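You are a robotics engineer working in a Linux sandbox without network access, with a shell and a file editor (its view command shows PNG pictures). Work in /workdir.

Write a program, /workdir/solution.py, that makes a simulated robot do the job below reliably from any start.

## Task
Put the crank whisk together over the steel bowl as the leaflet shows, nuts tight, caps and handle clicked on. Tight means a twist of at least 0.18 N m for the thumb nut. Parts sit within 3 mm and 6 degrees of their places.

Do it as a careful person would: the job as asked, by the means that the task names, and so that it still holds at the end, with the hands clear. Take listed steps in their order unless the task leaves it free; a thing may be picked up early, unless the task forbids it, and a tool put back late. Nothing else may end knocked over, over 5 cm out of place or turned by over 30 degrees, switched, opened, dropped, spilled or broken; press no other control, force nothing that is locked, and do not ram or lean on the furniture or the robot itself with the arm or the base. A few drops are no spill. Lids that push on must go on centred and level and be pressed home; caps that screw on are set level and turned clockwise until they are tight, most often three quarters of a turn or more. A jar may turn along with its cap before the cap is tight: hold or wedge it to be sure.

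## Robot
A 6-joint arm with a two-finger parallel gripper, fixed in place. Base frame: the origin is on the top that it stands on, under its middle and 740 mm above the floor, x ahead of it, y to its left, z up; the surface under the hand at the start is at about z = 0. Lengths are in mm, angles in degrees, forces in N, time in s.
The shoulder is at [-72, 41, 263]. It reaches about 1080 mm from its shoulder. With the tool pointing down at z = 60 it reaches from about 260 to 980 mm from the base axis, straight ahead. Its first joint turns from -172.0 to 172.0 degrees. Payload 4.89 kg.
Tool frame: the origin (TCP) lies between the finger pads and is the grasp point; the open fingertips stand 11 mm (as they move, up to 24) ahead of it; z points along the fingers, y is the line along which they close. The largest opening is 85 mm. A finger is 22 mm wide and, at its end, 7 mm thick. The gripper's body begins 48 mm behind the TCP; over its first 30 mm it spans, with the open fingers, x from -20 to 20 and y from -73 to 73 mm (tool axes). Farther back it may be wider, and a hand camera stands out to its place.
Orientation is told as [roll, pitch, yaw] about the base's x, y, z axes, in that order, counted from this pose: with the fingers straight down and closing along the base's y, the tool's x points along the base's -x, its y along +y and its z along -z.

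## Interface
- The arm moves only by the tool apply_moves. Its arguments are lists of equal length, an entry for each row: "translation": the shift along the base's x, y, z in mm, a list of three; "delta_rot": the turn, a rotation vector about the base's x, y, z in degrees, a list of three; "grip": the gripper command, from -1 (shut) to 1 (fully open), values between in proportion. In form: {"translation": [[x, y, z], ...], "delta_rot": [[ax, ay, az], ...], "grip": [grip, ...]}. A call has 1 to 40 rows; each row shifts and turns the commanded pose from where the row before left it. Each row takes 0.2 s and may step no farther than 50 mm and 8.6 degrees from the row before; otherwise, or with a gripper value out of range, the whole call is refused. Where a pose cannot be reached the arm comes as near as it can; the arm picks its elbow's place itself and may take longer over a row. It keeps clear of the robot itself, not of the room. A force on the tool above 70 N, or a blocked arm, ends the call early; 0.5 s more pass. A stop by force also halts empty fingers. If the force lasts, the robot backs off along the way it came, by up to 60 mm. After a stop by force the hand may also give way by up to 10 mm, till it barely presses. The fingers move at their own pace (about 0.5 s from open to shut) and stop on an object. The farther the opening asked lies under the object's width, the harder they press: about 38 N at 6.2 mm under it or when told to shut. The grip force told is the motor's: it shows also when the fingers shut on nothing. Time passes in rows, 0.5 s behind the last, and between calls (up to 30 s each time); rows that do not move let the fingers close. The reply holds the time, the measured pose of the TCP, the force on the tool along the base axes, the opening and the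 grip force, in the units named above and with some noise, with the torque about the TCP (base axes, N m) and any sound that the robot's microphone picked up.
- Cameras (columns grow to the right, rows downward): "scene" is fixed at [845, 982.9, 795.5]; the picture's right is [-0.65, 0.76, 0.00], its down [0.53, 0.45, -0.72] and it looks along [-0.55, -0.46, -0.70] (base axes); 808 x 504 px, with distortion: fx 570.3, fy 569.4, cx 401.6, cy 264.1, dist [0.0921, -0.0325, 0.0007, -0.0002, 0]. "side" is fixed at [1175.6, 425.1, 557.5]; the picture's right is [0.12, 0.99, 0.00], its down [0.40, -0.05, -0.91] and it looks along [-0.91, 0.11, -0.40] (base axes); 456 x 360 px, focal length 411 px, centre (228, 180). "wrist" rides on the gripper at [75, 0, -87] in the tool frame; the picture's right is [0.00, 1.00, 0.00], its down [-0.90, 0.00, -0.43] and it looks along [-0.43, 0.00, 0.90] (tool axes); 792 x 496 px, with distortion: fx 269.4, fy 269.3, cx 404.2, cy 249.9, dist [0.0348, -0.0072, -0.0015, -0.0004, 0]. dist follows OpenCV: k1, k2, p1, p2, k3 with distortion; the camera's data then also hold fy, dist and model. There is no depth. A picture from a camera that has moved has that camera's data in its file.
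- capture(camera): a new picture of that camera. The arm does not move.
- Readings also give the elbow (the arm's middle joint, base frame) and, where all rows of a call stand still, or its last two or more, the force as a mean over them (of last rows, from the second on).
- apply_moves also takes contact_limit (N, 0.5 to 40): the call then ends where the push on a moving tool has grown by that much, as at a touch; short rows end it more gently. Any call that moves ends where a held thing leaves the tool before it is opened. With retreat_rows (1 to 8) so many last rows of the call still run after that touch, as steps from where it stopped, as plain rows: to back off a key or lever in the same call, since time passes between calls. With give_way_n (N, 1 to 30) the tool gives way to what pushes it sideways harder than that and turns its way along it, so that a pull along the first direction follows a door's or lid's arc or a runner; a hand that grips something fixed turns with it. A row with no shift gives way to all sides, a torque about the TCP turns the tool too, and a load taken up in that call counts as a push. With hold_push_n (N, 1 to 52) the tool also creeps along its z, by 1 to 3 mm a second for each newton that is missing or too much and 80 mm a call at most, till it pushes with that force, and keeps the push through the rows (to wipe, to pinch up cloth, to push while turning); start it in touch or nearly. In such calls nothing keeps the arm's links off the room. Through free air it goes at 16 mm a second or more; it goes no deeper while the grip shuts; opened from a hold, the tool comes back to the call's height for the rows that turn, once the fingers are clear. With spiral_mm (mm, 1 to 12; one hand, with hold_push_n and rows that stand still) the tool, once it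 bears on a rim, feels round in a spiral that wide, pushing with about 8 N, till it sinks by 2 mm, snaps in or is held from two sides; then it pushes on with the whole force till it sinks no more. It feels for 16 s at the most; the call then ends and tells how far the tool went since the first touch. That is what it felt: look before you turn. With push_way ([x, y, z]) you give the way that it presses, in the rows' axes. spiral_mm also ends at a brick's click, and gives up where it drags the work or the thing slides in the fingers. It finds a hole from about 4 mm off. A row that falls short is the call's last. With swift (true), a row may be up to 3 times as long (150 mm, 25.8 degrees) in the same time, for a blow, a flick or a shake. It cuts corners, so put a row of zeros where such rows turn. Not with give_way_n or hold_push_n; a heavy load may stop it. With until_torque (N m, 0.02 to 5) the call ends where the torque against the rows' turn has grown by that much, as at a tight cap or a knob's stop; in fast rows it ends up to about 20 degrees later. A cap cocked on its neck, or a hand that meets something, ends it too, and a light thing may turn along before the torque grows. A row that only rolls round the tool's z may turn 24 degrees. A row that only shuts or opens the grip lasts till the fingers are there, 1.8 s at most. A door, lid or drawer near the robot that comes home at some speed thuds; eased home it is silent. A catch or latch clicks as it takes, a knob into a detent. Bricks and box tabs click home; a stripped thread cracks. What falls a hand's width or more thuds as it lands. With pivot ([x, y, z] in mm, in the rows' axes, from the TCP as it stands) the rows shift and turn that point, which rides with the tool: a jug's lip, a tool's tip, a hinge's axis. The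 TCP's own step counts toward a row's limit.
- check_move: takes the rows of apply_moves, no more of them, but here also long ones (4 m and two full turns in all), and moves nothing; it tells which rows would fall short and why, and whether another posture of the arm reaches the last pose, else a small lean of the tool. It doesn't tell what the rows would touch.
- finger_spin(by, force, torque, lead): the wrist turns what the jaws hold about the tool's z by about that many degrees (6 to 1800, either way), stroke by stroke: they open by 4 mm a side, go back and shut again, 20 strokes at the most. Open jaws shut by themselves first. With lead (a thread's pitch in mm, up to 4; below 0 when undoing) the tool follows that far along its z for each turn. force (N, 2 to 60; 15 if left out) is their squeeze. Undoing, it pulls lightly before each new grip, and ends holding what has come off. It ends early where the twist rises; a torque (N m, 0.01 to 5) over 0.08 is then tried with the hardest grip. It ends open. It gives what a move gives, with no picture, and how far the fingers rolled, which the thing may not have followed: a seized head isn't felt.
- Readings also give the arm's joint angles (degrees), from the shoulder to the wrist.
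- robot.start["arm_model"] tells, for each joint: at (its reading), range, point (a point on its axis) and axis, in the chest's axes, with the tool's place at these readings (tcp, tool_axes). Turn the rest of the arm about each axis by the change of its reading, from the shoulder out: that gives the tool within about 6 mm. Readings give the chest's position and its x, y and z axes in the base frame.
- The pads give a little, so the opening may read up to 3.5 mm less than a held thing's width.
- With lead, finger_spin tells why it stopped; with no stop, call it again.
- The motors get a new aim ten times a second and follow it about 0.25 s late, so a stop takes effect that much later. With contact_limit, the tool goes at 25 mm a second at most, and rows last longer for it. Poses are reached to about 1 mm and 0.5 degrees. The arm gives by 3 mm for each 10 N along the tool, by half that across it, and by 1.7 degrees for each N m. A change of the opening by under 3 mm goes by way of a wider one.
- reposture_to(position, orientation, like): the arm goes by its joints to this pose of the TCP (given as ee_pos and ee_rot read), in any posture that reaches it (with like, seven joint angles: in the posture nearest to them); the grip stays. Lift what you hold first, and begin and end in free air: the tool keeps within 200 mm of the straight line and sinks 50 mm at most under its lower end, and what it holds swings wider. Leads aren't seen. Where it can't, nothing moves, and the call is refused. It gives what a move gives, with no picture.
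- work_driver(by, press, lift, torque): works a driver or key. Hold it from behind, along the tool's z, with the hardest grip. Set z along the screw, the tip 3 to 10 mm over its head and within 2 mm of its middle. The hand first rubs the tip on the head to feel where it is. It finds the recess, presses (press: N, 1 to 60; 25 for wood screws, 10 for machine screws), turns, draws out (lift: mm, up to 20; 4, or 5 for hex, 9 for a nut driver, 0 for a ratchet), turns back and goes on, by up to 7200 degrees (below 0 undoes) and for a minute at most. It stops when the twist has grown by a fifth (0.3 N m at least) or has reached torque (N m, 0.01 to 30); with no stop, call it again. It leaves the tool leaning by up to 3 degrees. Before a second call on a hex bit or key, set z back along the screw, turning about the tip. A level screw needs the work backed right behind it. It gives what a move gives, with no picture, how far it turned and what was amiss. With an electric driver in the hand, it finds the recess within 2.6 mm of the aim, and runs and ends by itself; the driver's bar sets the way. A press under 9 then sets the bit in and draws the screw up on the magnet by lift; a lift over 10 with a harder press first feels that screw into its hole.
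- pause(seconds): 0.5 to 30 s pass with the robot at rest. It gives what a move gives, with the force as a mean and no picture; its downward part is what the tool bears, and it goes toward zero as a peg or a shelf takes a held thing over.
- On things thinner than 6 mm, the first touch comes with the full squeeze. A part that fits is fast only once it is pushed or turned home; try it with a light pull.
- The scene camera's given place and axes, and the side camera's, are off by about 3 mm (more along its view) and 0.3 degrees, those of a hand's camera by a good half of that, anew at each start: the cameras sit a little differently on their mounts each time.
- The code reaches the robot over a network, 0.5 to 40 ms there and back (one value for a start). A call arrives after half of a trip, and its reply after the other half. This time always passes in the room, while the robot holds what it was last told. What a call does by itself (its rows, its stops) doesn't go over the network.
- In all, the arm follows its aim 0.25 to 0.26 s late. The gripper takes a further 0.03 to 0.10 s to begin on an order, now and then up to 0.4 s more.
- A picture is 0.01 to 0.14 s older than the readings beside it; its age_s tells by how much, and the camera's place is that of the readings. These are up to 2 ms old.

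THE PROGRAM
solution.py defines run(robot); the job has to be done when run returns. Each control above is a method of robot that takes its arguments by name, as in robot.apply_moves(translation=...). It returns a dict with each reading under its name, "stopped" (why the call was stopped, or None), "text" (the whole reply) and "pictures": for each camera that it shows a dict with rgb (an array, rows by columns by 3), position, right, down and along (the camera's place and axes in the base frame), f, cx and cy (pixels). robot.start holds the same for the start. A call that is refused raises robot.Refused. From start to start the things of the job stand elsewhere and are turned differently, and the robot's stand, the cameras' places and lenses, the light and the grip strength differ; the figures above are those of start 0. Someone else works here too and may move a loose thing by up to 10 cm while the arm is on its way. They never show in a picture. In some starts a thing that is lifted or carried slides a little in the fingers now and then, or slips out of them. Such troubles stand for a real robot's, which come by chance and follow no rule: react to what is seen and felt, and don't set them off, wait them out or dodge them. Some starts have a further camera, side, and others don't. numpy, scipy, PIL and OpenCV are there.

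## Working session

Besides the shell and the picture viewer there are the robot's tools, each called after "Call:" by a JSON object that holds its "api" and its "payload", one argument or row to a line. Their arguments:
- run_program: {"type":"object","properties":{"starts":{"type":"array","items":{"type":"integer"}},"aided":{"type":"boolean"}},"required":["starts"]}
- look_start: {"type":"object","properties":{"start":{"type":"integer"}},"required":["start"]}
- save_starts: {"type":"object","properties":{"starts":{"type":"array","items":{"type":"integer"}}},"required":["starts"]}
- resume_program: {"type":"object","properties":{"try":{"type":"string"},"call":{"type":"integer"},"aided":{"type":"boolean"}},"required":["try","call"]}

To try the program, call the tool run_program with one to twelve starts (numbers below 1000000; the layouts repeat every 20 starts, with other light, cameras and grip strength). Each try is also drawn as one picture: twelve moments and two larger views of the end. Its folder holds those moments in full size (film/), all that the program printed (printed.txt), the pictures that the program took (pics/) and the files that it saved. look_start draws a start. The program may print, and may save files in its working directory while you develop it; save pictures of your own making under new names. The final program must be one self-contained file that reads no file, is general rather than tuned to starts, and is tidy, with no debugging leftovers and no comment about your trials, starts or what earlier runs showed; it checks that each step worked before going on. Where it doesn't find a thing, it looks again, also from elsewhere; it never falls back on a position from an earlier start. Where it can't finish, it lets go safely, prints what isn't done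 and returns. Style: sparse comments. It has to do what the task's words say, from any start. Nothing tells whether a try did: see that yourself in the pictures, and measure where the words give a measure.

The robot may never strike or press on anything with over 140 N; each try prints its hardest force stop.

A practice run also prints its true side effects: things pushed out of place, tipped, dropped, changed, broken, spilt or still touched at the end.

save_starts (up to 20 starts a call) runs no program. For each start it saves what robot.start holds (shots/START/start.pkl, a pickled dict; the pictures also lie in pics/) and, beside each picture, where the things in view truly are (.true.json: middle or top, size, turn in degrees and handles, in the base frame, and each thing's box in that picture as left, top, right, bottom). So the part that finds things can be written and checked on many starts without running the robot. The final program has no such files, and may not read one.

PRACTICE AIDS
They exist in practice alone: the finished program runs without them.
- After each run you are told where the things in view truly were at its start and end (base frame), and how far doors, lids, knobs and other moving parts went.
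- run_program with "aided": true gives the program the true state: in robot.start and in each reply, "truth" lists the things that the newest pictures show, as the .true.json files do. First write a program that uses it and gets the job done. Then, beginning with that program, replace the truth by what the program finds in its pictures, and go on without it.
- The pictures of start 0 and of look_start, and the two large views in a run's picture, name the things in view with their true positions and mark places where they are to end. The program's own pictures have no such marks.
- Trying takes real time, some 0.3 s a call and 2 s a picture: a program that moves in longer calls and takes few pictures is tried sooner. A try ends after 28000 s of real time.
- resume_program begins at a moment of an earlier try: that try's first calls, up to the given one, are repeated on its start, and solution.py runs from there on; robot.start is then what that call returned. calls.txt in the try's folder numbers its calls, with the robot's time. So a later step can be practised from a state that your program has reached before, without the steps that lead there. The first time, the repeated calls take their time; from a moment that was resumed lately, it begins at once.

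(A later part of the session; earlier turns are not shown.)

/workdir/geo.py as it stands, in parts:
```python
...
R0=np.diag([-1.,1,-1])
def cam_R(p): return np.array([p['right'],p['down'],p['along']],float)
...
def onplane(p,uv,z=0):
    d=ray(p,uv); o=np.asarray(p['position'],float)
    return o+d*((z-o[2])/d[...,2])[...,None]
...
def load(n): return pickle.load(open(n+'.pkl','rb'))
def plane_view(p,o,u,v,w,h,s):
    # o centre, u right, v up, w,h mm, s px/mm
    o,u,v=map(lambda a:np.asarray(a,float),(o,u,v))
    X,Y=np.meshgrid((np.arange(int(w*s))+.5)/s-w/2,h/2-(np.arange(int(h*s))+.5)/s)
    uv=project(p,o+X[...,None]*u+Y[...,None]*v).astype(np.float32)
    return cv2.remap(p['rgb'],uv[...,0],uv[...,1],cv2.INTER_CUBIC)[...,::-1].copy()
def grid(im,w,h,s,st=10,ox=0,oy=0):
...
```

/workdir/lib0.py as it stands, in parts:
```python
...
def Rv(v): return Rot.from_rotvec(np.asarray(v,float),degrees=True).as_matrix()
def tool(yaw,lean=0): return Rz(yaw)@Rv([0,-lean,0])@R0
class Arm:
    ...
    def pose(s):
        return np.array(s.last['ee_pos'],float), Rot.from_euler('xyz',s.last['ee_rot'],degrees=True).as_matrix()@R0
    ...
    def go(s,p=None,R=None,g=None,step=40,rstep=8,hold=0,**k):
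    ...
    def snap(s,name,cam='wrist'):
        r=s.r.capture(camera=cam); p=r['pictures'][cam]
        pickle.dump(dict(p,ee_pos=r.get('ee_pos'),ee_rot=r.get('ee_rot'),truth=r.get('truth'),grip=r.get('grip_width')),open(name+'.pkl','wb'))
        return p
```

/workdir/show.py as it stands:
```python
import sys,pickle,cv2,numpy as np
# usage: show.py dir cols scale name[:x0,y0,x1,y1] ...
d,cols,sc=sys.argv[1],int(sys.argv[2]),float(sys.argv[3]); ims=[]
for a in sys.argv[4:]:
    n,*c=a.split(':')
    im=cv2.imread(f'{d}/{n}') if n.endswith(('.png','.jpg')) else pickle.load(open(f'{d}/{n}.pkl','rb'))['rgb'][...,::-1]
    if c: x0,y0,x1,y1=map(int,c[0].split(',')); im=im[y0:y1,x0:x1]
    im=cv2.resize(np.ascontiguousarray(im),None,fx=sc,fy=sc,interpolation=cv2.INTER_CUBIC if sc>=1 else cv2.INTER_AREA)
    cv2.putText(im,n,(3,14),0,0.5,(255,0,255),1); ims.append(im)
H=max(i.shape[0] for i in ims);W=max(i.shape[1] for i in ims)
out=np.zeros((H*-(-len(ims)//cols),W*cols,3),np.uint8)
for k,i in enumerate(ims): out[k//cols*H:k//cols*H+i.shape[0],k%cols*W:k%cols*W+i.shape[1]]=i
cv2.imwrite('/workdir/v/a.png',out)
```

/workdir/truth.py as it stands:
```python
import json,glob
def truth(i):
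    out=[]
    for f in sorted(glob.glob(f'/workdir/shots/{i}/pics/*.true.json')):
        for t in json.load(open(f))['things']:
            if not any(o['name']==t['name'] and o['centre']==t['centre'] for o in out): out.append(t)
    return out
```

View /workdir/v/a.png

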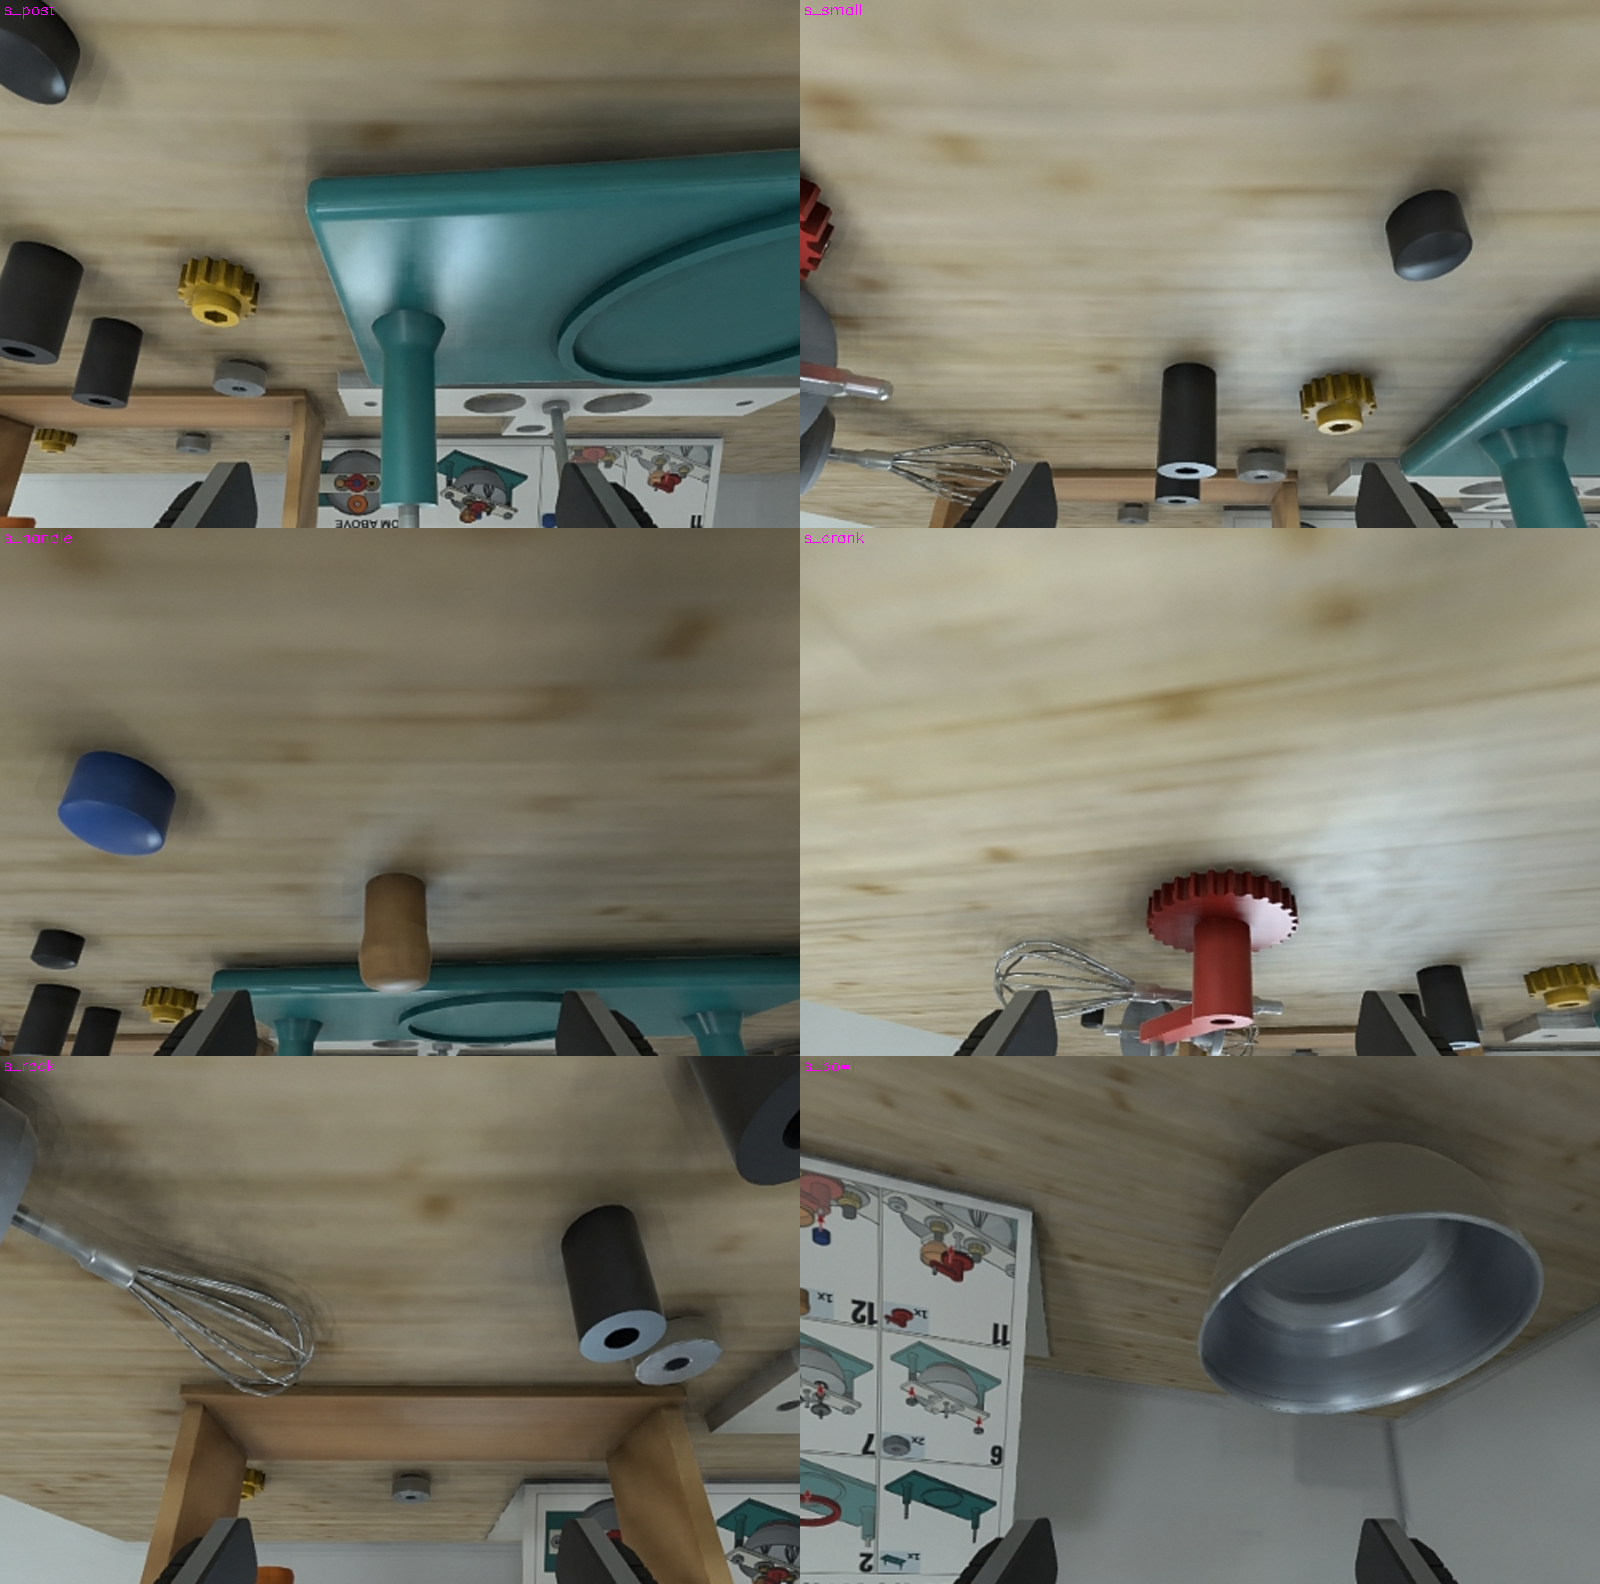

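```bash
cd /workdir; cat > solution.py <<'E'
import os,sys
sys.path.insert(0,'/workdir')
from lib0 import *
def run(robot):
    a=Arm(robot)
    p=np.array([600,100,250.]); R=tool(0)
    a.go(p,R)
    cp=p.copy(); cR=R.copy()
    def test(name,f,n=12,**k):
        nonlocal cp,cR
        E=[];t0=a.last['time_s']
        for i in range(n):
            T,D=f(1 if i%2 else -1); T=np.array(T,float); D=np.array(D,float)
            r=robot.apply_moves(translation=T.tolist(),delta_rot=D.tolist(),grip=[1]*len(T),**k); a.last=r
            cp=cp+T.sum(0)
            for d in D: cR=Rv(d)@cR
            q,Rq=a.pose(); E.append(np.r_[q-cp,Rot.from_matrix(Rq@cR.T).as_rotvec(degrees=True)])
        E=np.array(E); print(name,'mean',E.mean(0).round(2),'sd',E.std(0).round(2),'dsd',(np.diff(E,axis=0).std(0)/1.414).round(2),'t',round((r['time_s']-t0)/n,2))
    Z=[0,0,0]
    test('zero',lambda s:([Z],[Z]))
    test('0.02',lambda s:([[.02*s,0,0]],[Z]))
    test('0.3',lambda s:([[.3*s,0,0]],[Z]))
    test('1',lambda s:([[s,0,0]],[Z]))
    test('10',lambda s:([[0,0,10*s]],[Z]))
    test('10slow',lambda s:([[0,0,s]]*10,[Z]*10))
    test('40',lambda s:([[0,0,40*s]],[Z]))
    test('160',lambda s:([[0,40*s,0]]*4,[Z]*4))
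    test('160+small',lambda s:([[0,40*s,0]]*4+[[0,0,s]]*2,[Z]*6))
    test('160slow',lambda s:([[0,8*s,0]]*20,[Z]*20))
    test('rot',lambda s:([Z],[[0,0,5*s]]))
    test('cl10',lambda s:([[0,0,2*s]]*5,[Z]*5),contact_limit=5)
    test('gw10',lambda s:([[0,0,2*s]]*5,[Z]*5),give_way_n=5)
    test('1',lambda s:([[s,0,0]],[Z]))
    for g in (1,.6,.2,0,-.2,-.5,-.8,-.9,-1):
        r=robot.apply_moves(translation=[Z],delta_rot=[Z],grip=[g]); print(g,r['grip_width'],r['gripper_force'],r['time_s'],r['ee_pos']); a.snap(f'g{g}')
E
cat > cal.py <<'E'
from geo import *
from scipy.optimize import least_squares
P=[load(f'runs/004_start1/cal{i}') for i in range(8)]
sift=cv2.SIFT_create(3000,contrastThreshold=0.01)
F=[]
for p in P:
    m=np.full(p['rgb'].shape[:2],255,np.uint8); m[285:]=0
    F.append(sift.detectAndCompute(cv2.cvtColor(p['rgb'],cv2.COLOR_RGB2GRAY),m))
M=[]
for i in range(8):
    for j in range(i):
        ms=cv2.BFMatcher(crossCheck=True).match(F[i][1],F[j][1])
        a=np.array([F[i][0][m.queryIdx].pt for m in ms]); b=np.array([F[j][0][m.trainIdx].pt for m in ms])
        ok=np.linalg.norm(onplane(P[i],a)-onplane(P[j],b),axis=1)<5
        M.append((i,j,a[ok],b[ok]))
print([len(m[2]) for m in M])
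CR=np.array([[0,1,0],[-0.9028,0,-0.4301],[-0.4301,0,0.9028]])
def cams(x,mode):
    out=[]
    for p in P:
        R=Rot.from_euler('xyz',p['ee_rot'],degrees=True).as_matrix()@R0
        d=Rot.from_rotvec(x[3:6],degrees=True).as_matrix()
        if mode==0: pos=p['ee_pos']+R@([75,0,-87]+x[:3]); A=CR@d.T@R.T
        else: pos=p['position']+R@x[:3]; A=d@cam_R(p)@Rot.from_rotvec(x[9:12],degrees=True).as_matrix()
        out.append(dict(p,position=pos,right=A[0],down=A[1],along=A[2],f=p['f']*(1+x[7]/100),fy=p['fy']*(1+x[7]/100)))
    return out
for mode in (0,1):
    def res(x):
        C=cams(x,mode); return np.r_[np.concatenate([(onplane(C[i],a,x[6])-onplane(C[j],b,x[6]))[:,:2].ravel() for i,j,a,b in M]),x*0.01]
    s=least_squares(res,np.zeros(12),loss='cauchy',f_scale=.5); print(mode,s.x.round(2),np.median(abs(s.fun)),np.median(abs(res(np.zeros(12)))))
    C=cams(s.x,mode); print(np.array([np.median((onplane(C[i],a,s.x[6])-onplane(C[j],b,s.x[6]))[:,:2],axis=0) for i,j,a,b in M]).std(0))
E
python3 cal.py
```

```text
[114, 113, 108, 113, 501, 118, 449, 109, 121, 115, 142, 100, 102, 97, 129, 232, 55, 73, 52, 215, 89, 60, 132, 56, 153, 58, 27, 50]
0 [-3.500e-01  1.000e-01  4.628e+01  6.000e-02  3.000e-02  3.600e-01
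  3.680e+00  3.400e-01  0.000e+00  0.000e+00  0.000e+00  0.000e+00] 0.4226657723788776 0.6988208269929146
[0.34377223 0.24155446]
1 [ 1.4   0.34 92.3   0.28  0.19 -0.12  6.82  1.15  0.    0.62 -0.84 -0.45] 0.36871148657745323 0.7193020293819927
[0.32822799 0.21501566]
```

Call:
{"api": "run_program", "payload": {
  "starts": [1]
}}

```text
start 1: the program ran to its end; ended at 246 s after 187 calls; force stops 0; side effects: none; picture: runs/005_start1/film.png
truly, at the start (base frame, mm): whisk stand middle [381.0, 290.0, 79.0], turned 4.0 degrees; bowl ring middle [129.0, 258.0, 6.0], turned -16.0 degrees; footed steel bowl middle [-3.0, 488.0, 52.0], turned -82.0 degrees; gear bridge middle [406.0, 442.0, 37.0], turned 0.0 degrees; spacer middle [650.0, 277.0, 20.0], turned 160.0 degrees; wire whisk middle [801.0, 324.0, 22.0], turned -142.0 degrees; small gear middle [839.0, 535.0, 9.0], turned -117.0 degrees; spacer middle [657.0, 331.0, 20.0], turned -90.0 degrees; wire whisk middle [798.0, 219.0, 22.0], turned -115.0 degrees; small gear middle [588.0, 288.0, 9.0], turned 159.0 degrees; crank gear middle [767.0, 193.0, 32.0], turned 47.0 degrees; sugar funnel middle [785.0, 455.0, 116.0], turned 0.0 degrees; thumb nut middle [715.0, 542.0, 8.0], turned 179.0 degrees; spindle cap middle [592.0, 197.0, 7.0], turned -68.0 degrees; thumb nut middle [610.0, 376.0, 8.0], turned -114.0 degrees; spindle cap middle [874.0, 329.0, 7.0], turned 29.0 degrees
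truly, at the end (base frame, mm): whisk stand middle [381.0, 290.0, 79.0], turned 4.0 degrees; bowl ring middle [129.0, 258.0, 6.0], turned -16.0 degrees; footed steel bowl middle [-3.0, 488.0, 52.0], turned -82.0 degrees; gear bridge middle [406.0, 442.0, 37.0], turned 0.0 degrees; spacer middle [650.0, 277.0, 20.0], turned 160.0 degrees; wire whisk middle [801.0, 324.0, 22.0], turned -142.0 degrees; small gear middle [839.0, 535.0, 9.0], turned -117.0 degrees; spacer middle [657.0, 331.0, 20.0], turned -90.0 degrees; wire whisk middle [798.0, 219.0, 22.0], turned -115.0 degrees; small gear middle [588.0, 288.0, 9.0], turned 159.0 degrees; crank gear middle [767.0, 193.0, 32.0], turned 47.0 degrees; sugar funnel middle [785.0, 455.0, 116.0], turned 0.0 degrees; thumb nut middle [715.0, 542.0, 8.0], turned 179.0 degrees; spindle cap middle [592.0, 197.0, 7.0], turned -68.0 degrees; thumb nut middle [610.0, 376.0, 8.0], turned -114.0 degrees; spindle cap middle [874.0, 329.0, 7.0], turned 29.0 degrees
zero mean [-0.2 -1.7  1.   0.   0.  -0.1] sd [0. 0. 0. 0. 0. 0.] dsd [0. 0. 0. 0. 0. 0.] t 0.73
0.02 mean [-0.19 -1.7   1.    0.    0.   -0.1 ] sd [0.01 0.   0.   0.   0.   0.  ] dsd [0.01 0.   0.   0.   0.   0.  ] t 0.74
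0.3 mean [-0.46 -0.6   0.14  0.    0.   -0.1 ] sd [0.26 0.55 0.5  0.   0.   0.  ] dsd [0.25 0.27 0.36 0.   0.   0.  ] t 0.74
1 mean [-0.5  -0.11  0.55  0.    0.   -0.1 ] sd [0.4  0.46 0.41 0.   0.   0.  ] dsd [0.33 0.3  0.25 0.   0.   0.  ] t 0.74
10 mean [ 0.04  0.15  0.58 -0.   -0.03 -0.1 ] sd [0.67 0.4  0.88 0.   0.05 0.  ] dsd [0.5  0.35 0.68 0.   0.06 0.  ] t 0.73
10slow mean [-0.57 -0.1   0.27  0.    0.   -0.1 ] sd [0.33 0.31 0.48 0.   0.   0.  ] dsd [0.31 0.31 0.38 0.   0.   0.  ] t 2.54
40 mean [ 0.64 -0.88  0.36 -0.   -0.02 -0.1 ] sd [0.6  1.48 1.71 0.   0.1  0.  ] dsd [0.64 1.   1.41 0.   0.13 0.  ] t 0.74
160 mean [-0.62 -0.53  0.21 -0.02  0.   -0.1 ] sd [1.36 2.41 1.44 0.2  0.   0.  ] dsd [1.49 1.87 1.35 0.28 0.   0.  ] t 1.73
160+small mean [-0.31  0.06  0.44  0.    0.   -0.09] sd [0.97 0.88 0.92 0.   0.   0.03] dsd [1.01 1.16 1.14 0.   0.   0.03] t 1.82
160slow mean [-0.25  0.21  0.63  0.    0.   -0.1 ] sd [0.75 0.76 0.6  0.1  0.   0.  ] dsd [0.7  0.98 0.57 0.14 0.   0.  ] t 4.54
rot mean [-0.08  0.16  0.77 -0.   -0.02  0.03] sd [0.08 0.21 0.28 0.   0.04 0.08] dsd [0.04 0.09 0.26 0.   0.02 0.05] t 0.74
cl10 mean [-0.49  0.22  0.6  -0.   -0.05 -0.1 ] sd [0.42 0.52 0.45 0.   0.05 0.  ] dsd [0.45 0.47 0.49 0.   0.07 0.  ] t 1.54
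gw10 mean [-0.98 -0.53  0.6  -0.   -0.05 -0.1 ] sd [0.24 0.12 0.22 0.   0.05 0.  ] dsd [0.14 0.08 0.19 0.   0.07 0.  ] t 1.53
1 mean [-0.94 -0.93  0.46 -0.   -0.07 -0.1 ] sd [0.57 0.49 0.55 0.   0.05 0.  ] dsd [0.53 0.29 0.38 0.   0.06 0.  ] t 0.74
1 85.4 0.0 238.2 [599.7, 99.3, 250.0]
0.6 68.1 0.0 239.2 [599.7, 99.3, 250.0]
0.2 51.2 0.0 240.2 [599.7, 99.3, 250.0]
0 41.8 0.1 241.2 [599.7, 99.3, 250.0]
-0.2 34.2 0.1 242.2 [599.7, 99.3, 250.0]
-0.5 21.1 0.1 243.2 [599.7, 99.3, 250.0]
-0.8 8.5 0.1 244.2 [599.7, 99.3, 250.0]
-0.9 5.2 0.2 245.4 [599.7, 99.3, 250.0]
-1 0.0 23.0 246.2 [599.7, 99.3, 250.0]
```

```bash
cd /workdir; python3 -c "
import cv2,numpy as np
ims=[cv2.imread(f'shots/{i}/pics/000_wrist.png') for i in range(20)]
def tile(im): 
    g=(np.clip(im/255.,0,1)**0.6*255).astype(np.uint8)
    t=np.hstack([g[280:330,275:315],g[280:330,492:532]])
    t=cv2.resize(t,None,fx=4,fy=4,interpolation=cv2.INTER_NEAREST)
    cv2.line(t,(0,40),(320,40),(0,0,255),1);cv2.line(t,(132,0),(132,200),(0,0,255),1);cv2.line(t,(188,0),(188,200),(0,0,255),1)
    return t
T=[tile(i) for i in ims]
cv2.imwrite('v/a.png',np.vstack([np.hstack(T[i:i+5]) for i in range(0,20,5)]))
"
```

```text
(no output)
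```

View /workdir/v/a.png

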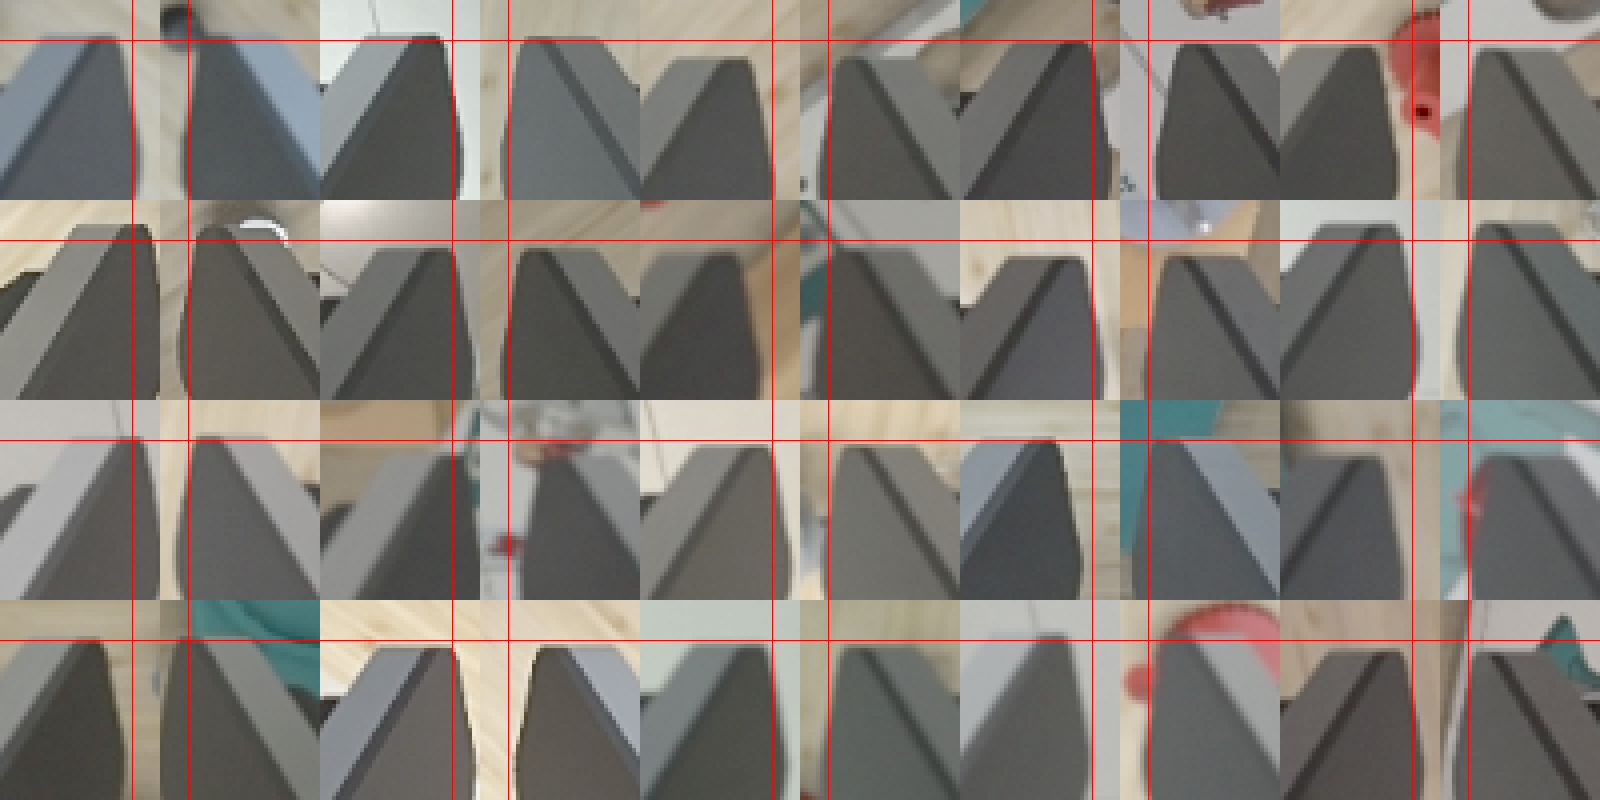

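```bash
cd /workdir; python3 -c "
from geo import *
D='runs/004_start1/'; E='runs/003_start1/'
def side(p,c,w,h,s=8):
    d=np.r_[c,0]-p['position']; d[2]=0; d/=np.linalg.norm(d); u=np.cross(d,[0,0,1])
    return grid(plane_view(p,[c[0],c[1],h/2-10],u,[0,0,1],w,h,s),w,h,s,5,oy=int(h/2-10))
p=load(E+'handle'); q=load(E+'stand2'); 
print('blue',onplane(p,[[100+(1337-780)/1.3,(1484-1287)/1.3]],16),'handle',onplane(q,[[100+(1075-780)/1.3,146/1.3]],34))
b=onplane(p,[[100+(1337-780)/1.3,(1484-1287)/1.3]],16)[0,:2]; h=onplane(q,[[100+(1075-780)/1.3,146/1.3]],34)[0,:2]
r1=np.hstack([side(load(D+'s_handle'),h,40,70),side(load(D+'s_handle'),b,40,70),side(load(D+'s_post'),[588,288],40,70),side(load(D+'s_small'),[592,197],40,70),side(load(D+'s_post'),[610,376],40,70)])
a=np.radians(-142-90)
p=load(E+'whisk')
A=onplane(p,[200+(1015-800)/2,402/2],26); B=onplane(p,[200+(1440-800)/2,28/2],18); u=(B-A)/np.linalg.norm(B-A); v=np.cross([0,0,1],u); v/=np.linalg.norm(v)
print(A,B)
w=grid(plane_view(p,A+u*70,u,v,160,60,10),160,60,10,5,ox=70)
cv2.imwrite('v/a.png',np.vstack([r1,w]))
"
```

```text
blue [[505.89500183 104.09375339  16.        ]] handle [[439.95264073 153.67309415  34.        ]]
[838.09811662 270.39764008  26.        ] [757.66110075 373.788234    18.        ]
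```

View /workdir/v/a.png

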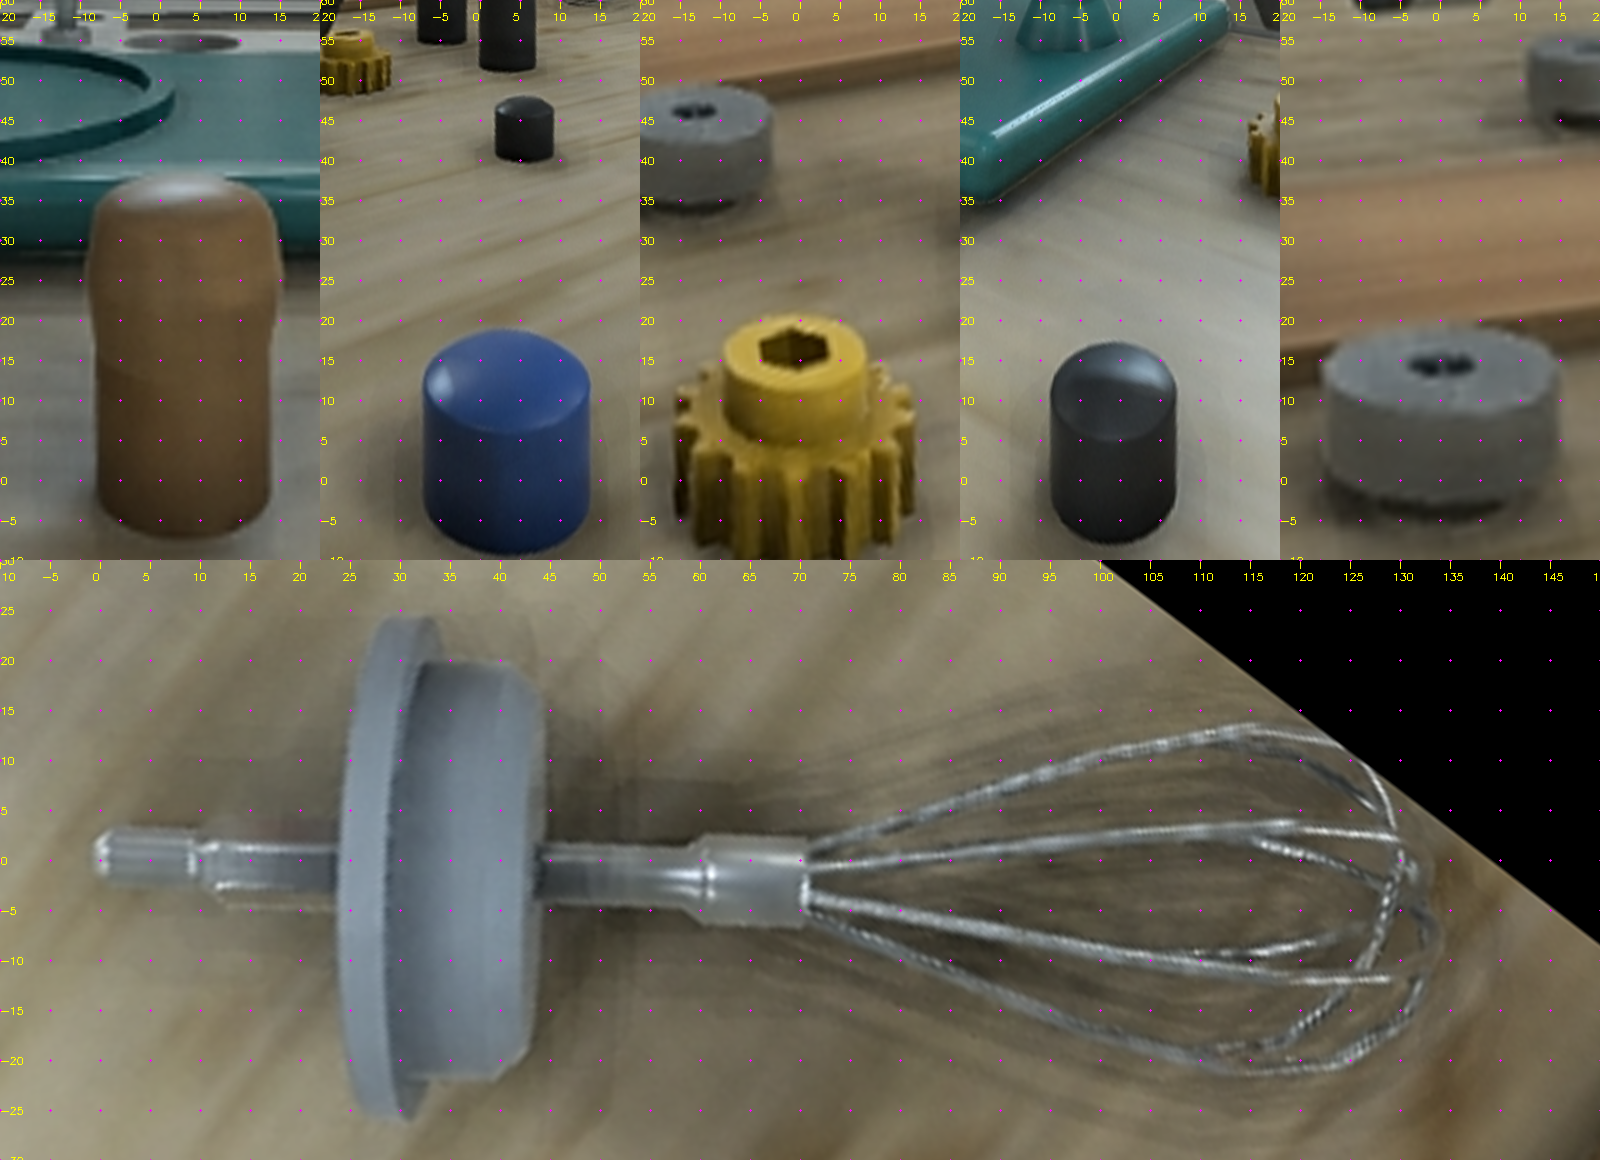

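```bash
cd /workdir
cat > lib0.py <<'E'
import numpy as np, cv2, pickle, os, time
from scipy.spatial.transform import Rotation as Rot
from geo import *
def Rz(a): return Rot.from_euler('z',a,degrees=True).as_matrix()
def Rv(v): return Rot.from_rotvec(np.asarray(v,float),degrees=True).as_matrix()
def tool(yaw,lean=0): return Rz(yaw)@Rv([0,-lean,0])@R0
def tip(w): return -32.85+np.sqrt(57.15**2-(w/2-6)**2)
def G(w): return float(np.clip(w/42.5-1,-1,1))
Z=np.zeros(3); UP=np.array([0,0,1.])
class Arm:
    def __init__(s,robot,g=1.0):
        s.r=robot; s.last=robot.start; s.sync(); s.g=g; s.n=0; s.truth=robot.start.get('truth')
    def pose(s):
        return np.array(s.last['ee_pos'],float), Rot.from_euler('xyz',s.last['ee_rot'],degrees=True).as_matrix()@R0
    def sync(s): s.p,s.R=s.pose()
    def say(s,t=''):
        r=s.last; extra=[l for l in r['text'].split('\n') if not l.startswith(('time_s','ee_','force:','ft_t','grip','joint','elbow','chest'))]
        print(t,r['ee_pos'],r['ee_rot'],'F',r['force'],'T',r['ft_torque'],'w',r['grip_width'],r['gripper_force'],'t',r['time_s'],*extra)
    def rows(s,T,D,Gs,**k):
        r=s.r.apply_moves(translation=[list(map(float,t)) for t in T],delta_rot=[list(map(float,d)) for d in D],grip=[float(g) for g in Gs],**k)
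        s.last=r; s.g=Gs[-1]
        for t,d in zip(T,D): s.p=s.p+t; s.R=Rv(d)@s.R
        if r['stopped'] or set(k)-{'contact_limit'}: s.sync()
        return r
    def go(s,p=None,R=None,g=None,step=40,rstep=8,hold=0,**k):
        p=s.p if p is None else np.asarray(p,float); R=s.R if R is None else R; g=s.g if g is None else g
        d=p-s.p; rv=Rot.from_matrix(R@s.R.T).as_rotvec(degrees=True)
        n=int(max(1,np.ceil(np.linalg.norm(d)/step),np.ceil(np.linalg.norm(rv)/rstep)))
        T=[d/n]*n+[Z]*hold; D=[rv/n]*n+[Z]*hold
        for i in range(0,len(T),40):
            r=s.rows(T[i:i+40],D[i:i+40],[g]*len(T[i:i+40]),**k)
            if r['stopped']:
                if 'contact_limit' not in k: print('STOP',r['stopped'])
                break
        return r
    def by(s,d,**k): return s.go(s.p+np.asarray(d,float),**k)
    def grip(s,w): return s.rows([Z],[Z],[G(w)])
    def over(s,p,R,w=None,safe=250):
        if s.p[2]<safe: s.go([s.p[0],s.p[1],safe],step=25)
        s.go([p[0],p[1],max(safe,p[2])],R,None if w is None else G(w))
        s.go(np.asarray(p)+[0,0,6],step=25); s.go(p,step=1.2)
    def touch(s,d,f=4,step=2): return s.by([0,0,-d],step=step,contact_limit=f,hold=2)
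    def push(s,f,n=5,**k): return s.rows([Z]*n,[Z]*n,[s.g]*n,hold_push_n=f,**k)
    def snap(s,name,cam='wrist'):
        r=s.r.capture(camera=cam); p=r['pictures'][cam]
        if r.get('truth'): s.truth=r['truth']
        pickle.dump(dict(p,ee_pos=s.last['ee_pos'],ee_rot=s.last['ee_rot'],truth=r.get('truth'),grip=s.last['grip_width']),open(name+'.pkl','wb'))
        return p
    def tr(s,name,cam='scene'):
        s.snap('tmp',cam); print('   TRUTH',[(t['centre'],t['yaw'],t['tilt']) for t in s.truth if name in t['name']])
E
cat > solution.py <<'E'
import os,sys
sys.path.insert(0,'/workdir')
from lib0 import *
def run(robot):
    a=Arm(robot)
    S=np.array([381,290,0.]); u=Rz(4)[:,0]; v=Rz(4)[:,1]
    for w in (85,50,22,0):
        a.over([400,50,40],tool(0),w,safe=40); a.touch(35,3,1); a.say(f'table {w}')
    a.over(S+[0,0,55],tool(4),0); a.touch(35,3,1); a.say('plate')
    a.over(S+v*61+[0,0,55],tool(4),0,safe=55); a.touch(35,3,1); a.say('wall')
    c=np.array([129,258,0.])
    a.over(c-v*50+[0,0,29],tool(4),35); a.snap('ring0'); a.grip(0); a.say('ring'); a.snap('ring1')
    a.over(S-v*50+[0,0,60],tool(4)); a.say('carry'); a.snap('ring2'); a.touch(30,4,1); a.say('ring down'); a.snap('ring3')
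    a.grip(25); a.by([0,0,100]); a.snap('ring4'); a.tr('ring')
    c=np.array([-3,488,0.])
    a.over(c-v*97+[0,0,103],tool(4),50); a.snap('bowl0'); a.grip(0); a.say('bowl'); a.snap('bowl1')
    a.by([0,0,20],step=4,hold=3); a.say('lifted'); a.snap('bowl2'); a.tr('bowl')
    a.over(S-v*97+[0,0,140],tool(4),safe=290); a.say('carry'); a.snap('bowl3'); a.tr('bowl'); a.touch(35,5,1); a.say('bowl down'); a.tr('bowl')
    a.grip(30); a.by([0,0,100]); a.snap('bowl4'); a.tr('bowl')
    for k,(c,sg) in enumerate((([650,277,0.],1),([657,331,0.],-1))):
        a.over(np.array(c)+[0,0,44],tool(90),40); a.grip(0); a.say('spacer'); a.snap(f'sp{k}0')
        a.over(S+u*128*sg+[0,0,44+161],tool(94 if sg>0 else 94)); a.snap(f'sp{k}1'); a.touch(12,3,1); a.say('sp touch')
        if a.last['stopped']: a.push(8,spiral_mm=4); a.say('spiral')
        a.touch(90,4,4); a.say('sp down'); a.snap(f'sp{k}2'); a.grip(30); a.by([0,0,100]); a.tr('spacer')
E
```

```text
(no output)
```

Call:
{"api": "run_program", "payload": {
  "starts": [1],
  "aided": true
}}

```text
start 1: the program ran to its end; ended at 188 s after 106 calls; force stops 3, the hardest at 70 N; side effects: none; picture: runs/006_start1/film.png
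truly, at the start (base frame, mm): whisk stand middle [381.0, 290.0, 79.0], turned 4.0 degrees; bowl ring middle [129.0, 258.0, 6.0], turned -16.0 degrees; footed steel bowl middle [-3.0, 488.0, 52.0], turned -82.0 degrees; gear bridge middle [406.0, 442.0, 37.0], turned 0.0 degrees; spacer middle [650.0, 277.0, 20.0], turned 160.0 degrees; wire whisk middle [801.0, 324.0, 22.0], turned -142.0 degrees; small gear middle [839.0, 535.0, 9.0], turned -117.0 degrees; spacer middle [657.0, 331.0, 20.0], turned -90.0 degrees; wire whisk middle [798.0, 219.0, 22.0], turned -115.0 degrees; small gear middle [588.0, 288.0, 9.0], turned 159.0 degrees; crank gear middle [767.0, 193.0, 32.0], turned 47.0 degrees; sugar funnel middle [785.0, 455.0, 116.0], turned 0.0 degrees; thumb nut middle [715.0, 542.0, 8.0], turned 179.0 degrees; spindle cap middle [592.0, 197.0, 7.0], turned -68.0 degrees; thumb nut middle [610.0, 376.0, 8.0], turned -114.0 degrees; spindle cap middle [874.0, 329.0, 7.0], turned 29.0 degrees
truly, at the end (base frame, mm): whisk stand middle [380.0, 290.0, 79.0], turned 4.0 degrees; bowl ring middle [129.0, 258.0, 6.0], turned -16.0 degrees; footed steel bowl middle [-3.0, 488.0, 52.0], turned -82.0 degrees; gear bridge middle [406.0, 442.0, 37.0], turned 0.0 degrees; spacer middle [592.0, 278.0, 20.0], turned 161.0 degrees; wire whisk middle [824.0, 343.0, 22.0], turned -144.0 degrees; small gear middle [839.0, 535.0, 9.0], turned -117.0 degrees; spacer middle [252.0, 281.0, 113.0], turned -90.0 degrees; wire whisk middle [803.0, 283.0, 22.0], turned -102.0 degrees; small gear middle [577.0, 295.0, 9.0], turned 153.0 degrees; crank gear middle [621.0, 261.0, 32.0], turned 83.0 degrees; sugar funnel middle [785.0, 455.0, 116.0], turned 0.0 degrees; thumb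 nut middle [715.0, 542.0, 8.0], turned 179.0 degrees; spindle cap middle [592.0, 197.0, 7.0], turned -68.0 degrees; thumb nut middle [610.0, 376.0, 8.0], turned -114.0 degrees; spindle cap middle [874.0, 330.0, 7.0], turned 29.0 degrees
 0.03, 0.0] w 0.0 22.7 t 87.0 mean force: [0.26, -0.09, -0.17] stops so far: 2, the hardest at 70 N
lifted [211.1, 308.3, 125.0] [0.0, -0.1, 4.0] F [0.1, 0.3, -0.8] T [-0.01, -0.02, 0.02] w 0.0 22.6 t 89.2 mean force: [-0.03, 0.13, 0.08] stops so far: 2, the hardest at 70 N
   TRUTH [([129.0, 258.0, 6.0], -16.0, 0), ([-3.0, 488.0, 52.0], -82.0, 0)]
carry [594.0, 109.3, 99.5] [0.0, -0.1, 4.0] F [0.0, -1.0, 0.4] T [-0.04, 0.03, -0.01] w 0.0 22.9 t 97.1 stops so far: 2, the hardest at 70 N
   TRUTH [([129.0, 258.0, 6.0], -16.0, 0), ([-3.0, 488.0, 52.0], -82.0, 0)]
bowl down [593.8, 109.4, 63.6] [0.0, -0.1, 4.0] F [0.3, 0.2, -0.2] T [-0.02, 0.01, -0.01] w 0.0 22.2 t 105.2 mean force: [0.1, -0.02, -0.1] stops so far: 2, the hardest at 70 N
   TRUTH [([129.0, 258.0, 6.0], -16.0, 0), ([-3.0, 488.0, 52.0], -82.0, 0)]
   TRUTH [([129.0, 258.0, 6.0], -16.0, 0), ([-3.0, 488.0, 52.0], -82.0, 0)]
STOP stopped in row 8: the force on the tool passed its limit at 70 N (the readings are from after the stop); the commanded pose is now the measured one
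spacer [651.5, 286.6, 41.0] [0.0, 0.0, 90.1] F [0.0, 0.1, 0.6] T [0.03, 0.02, 0.01] w 0.0 23.1 t 154.8 mean force: [-0.1, -0.27, 0.13] stops so far: 3, the hardest at 70 N
sp touch [508.5, 307.8, 190.2] [0.4, 0.1, 94.0] F [0.2, 0.1, 0.5] T [0.02, 0.0, -0.04] w 0.0 23.6 t 164.4 mean force: [0.33, -0.09, -0.09] stops so far: 3, the hardest at 70 N
sp down [509.9, 307.7, 181.9] [0.4, 0.1, 94.0] F [-0.7, 0.1, 0.0] T [-0.02, 0.02, 0.01] w 0.0 22.6 t 165.8 stops so far: 3, the hardest at 70 N stopped in row 4: the force on the tool changed by as much as was asked; the commanded pose now lies on the row's line, as far along as the tool got
   TRUTH [([592.0, 278.0, 20.0], 161.0, 0), ([657.0, 331.0, 20.0], -90.0, 0)]
spacer [656.4, 331.7, 45.6] [-0.1, 0.0, 90.2] F [-0.5, -1.5, 1.7] T [0.01, 0.01, 0.02] w 21.7 28.4 t 174.1 mean force: [-0.33, -0.19, 0.91] stops so far: 3, the hardest at 70 N
sp touch [252.9, 282.2, 193.9] [-0.1, 0.0, 93.8] F [0.9, -0.1, -0.3] T [0.0, -0.04, -0.02] w 21.7 28.8 t 185.1 mean force: [-0.13, 0.03, -0.03] stops so far: 3, the hardest at 70 N
sp down [252.9, 282.4, 190.9] [-0.1, 0.0, 93.8] F [0.6, 0.2, 1.0] T [-0.02, 0.02, 0.01] w 21.7 28.8 t 186.2 stops so far: 3, the hardest at 70 N stopped in row 3: the force on the tool changed by as much as was asked; the commanded pose now lies on the row's line, as far along as the tool got
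   TRUTH [([592.0, 278.0, 20.0], 161.0, 0), ([252.0, 281.0, 113.0], -90.0, 0)]
```

```bash
cd /workdir; head -16 runs/006_start1/printed.txt
```

```text
table 85 [400.9, 49.7, 11.0] [0.0, 0.0, -0.1] F [-1.2, -0.7, -0.1] T [-0.04, 0.0, -0.01] w 85.4 0.0 t 11.7 stopped in row 32: the force on the tool changed by as much as was asked; the commanded pose now lies on the row's line, as far along as the tool got
table 50 [398.7, 50.4, 20.9] [0.0, -0.1, -0.1] F [-0.4, 0.3, 1.2] T [-0.04, 0.0, 0.01] w 50.1 0.0 t 20.3 stopped in row 20: the force on the tool changed by as much as was asked; the commanded pose now lies on the row's line, as far along as the tool got
table 22 [399.5, 50.2, 24.1] [0.0, 0.0, 0.4] F [-0.2, 0.0, 3.1] T [0.01, 0.04, 0.01] w 21.8 0.0 t 28.8 stopped in row 18: the force on the tool changed by as much as was asked; the commanded pose now lies on the row's line, as far along as the tool got
table 0 [400.5, 49.2, 24.1] [0.0, 0.0, -0.1] F [0.9, -0.3, 1.4] T [0.04, -0.03, -0.01] w 0.1 22.4 t 37.3 stopped in row 19: the force on the tool changed by as much as was asked; the commanded pose now lies on the row's line, as far along as the tool got
plate [381.2, 290.4, 42.1] [-0.2, 0.0, 4.0] F [-0.9, -0.7, 1.4] T [-0.01, -0.03, 0.02] w 0.1 22.7 t 49.3 stopped in row 15: the force on the tool changed by as much as was asked; the commanded pose now lies on the row's line, as far along as the tool got
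wall [376.4, 351.6, 46.9] [0.3, 0.3, 4.0] F [0.7, -0.6, 0.4] T [0.01, 0.04, 0.0] w 0.1 22.1 t 57.3 stopped in row 10: the force on the tool changed by as much as was asked; the commanded pose now lies on the row's line, as far along as the tool got
STOP stopped in row 9: the force on the tool passed its limit at 70 N (the readings are from after the stop); the commanded pose is now the measured one
STOP stopped in row 1: the force on the tool passed its limit at 70 N (the readings are from after the stop); the commanded pose is now the measured one
ring [227.0, 263.8, 57.0] [0.3, -0.2, 4.0] F [1.1, -0.7, 0.1] T [0.0, 0.0, 0.01] w 0.0 23.5 t 65.2 mean force: [-0.63, 0.5, 0.82] stops so far: 2, the hardest at 70 N
carry [384.9, 240.2, 59.9] [-0.2, 0.0, 4.0] F [0.2, 0.0, -0.2] T [-0.03, 0.01, 0.01] w 0.0 23.0 t 72.5 stops so far: 2, the hardest at 70 N
ring down [384.8, 240.0, 44.7] [-0.2, 0.0, 4.0] F [0.5, 0.2, 0.4] T [0.01, -0.01, 0.01] w 0.0 23.5 t 76.8 stops so far: 2, the hardest at 70 N stopped in row 19: the force on the tool changed by as much as was asked; the commanded pose now lies on the row's line, as far along as the tool got
   TRUTH [([129.0, 258.0, 6.0], -16.0, 0)]
bowl [211.0, 307.7, 103.6] [0.0, -0.1, 4.0] F [-0.1, -0.1, 0.8] T [-0.01, 0.03, 0.0] w 0.0 22.7 t 87.0 mean force: [0.26, -0.09, -0.17] stops so far: 2, the hardest at 70 N
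lifted [211.1, 308.3, 125.0] [0.0, -0.1, 4.0] F [0.1, 0.3, -0.8] T [-0.01, -0.02, 0.02] w 0.0 22.6 t 89.2 mean force: [-0.03, 0.13, 0.08] stops so far: 2, the hardest at 70 N
   TRUTH [([129.0, 258.0, 6.0], -16.0, 0), ([-3.0, 488.0, 52.0], -82.0, 0)]
carry [594.0, 109.3, 99.5] [0.0, -0.1, 4.0] F [0.0, -1.0, 0.4] T [-0.04, 0.03, -0.01] w 0.0 22.9 t 97.1 stops so far: 2, the hardest at 70 N
```

```bash
cd /workdir; cat > solution.py <<'E'
import os,sys
sys.path.insert(0,'/workdir')
from lib0 import *
def run(robot):
    a=Arm(robot)
    def chk(pts):
        p,R=a.p,a.R;T=[];D=[]
        for q,Q in pts:
            T.append((np.array(q)-p).tolist()); D.append(Rot.from_matrix(Q@R.T).as_rotvec(degrees=True).tolist()); p,R=np.array(q,float),Q
        r=robot.check_move(translation=T,delta_rot=D,grip=[1]*len(T)); print(pts[-1][0],{k:v for k,v in r.items() if k!='text'} if 0 else r['text']); return r
    a.go([385,240,250],tool(4))
    print(list(chk([([132,208,250],tool(4)),([132,208,29],tool(4))])))
    chk([([3.8,391,250],tool(4)),([3.8,391,103],tool(4))])
    for yaw in (-90,0,60,120,180):
        chk([([145,305,250],tool(yaw)),([145,305,29],tool(yaw))])
    chk([([900,500,250],tool(0)),([900,500,29],tool(0))])
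    chk([([950,550,250],tool(0)),([950,550,29],tool(0))])
    chk([([385,240,250],tool(-90)),([385,240,250],tool(-170))])
    a.go([3.8,391,250]); print(a.last['text'])
    a.go([3.8,391,150]); print(a.last['text'])
E
```

```text
(no output)
```

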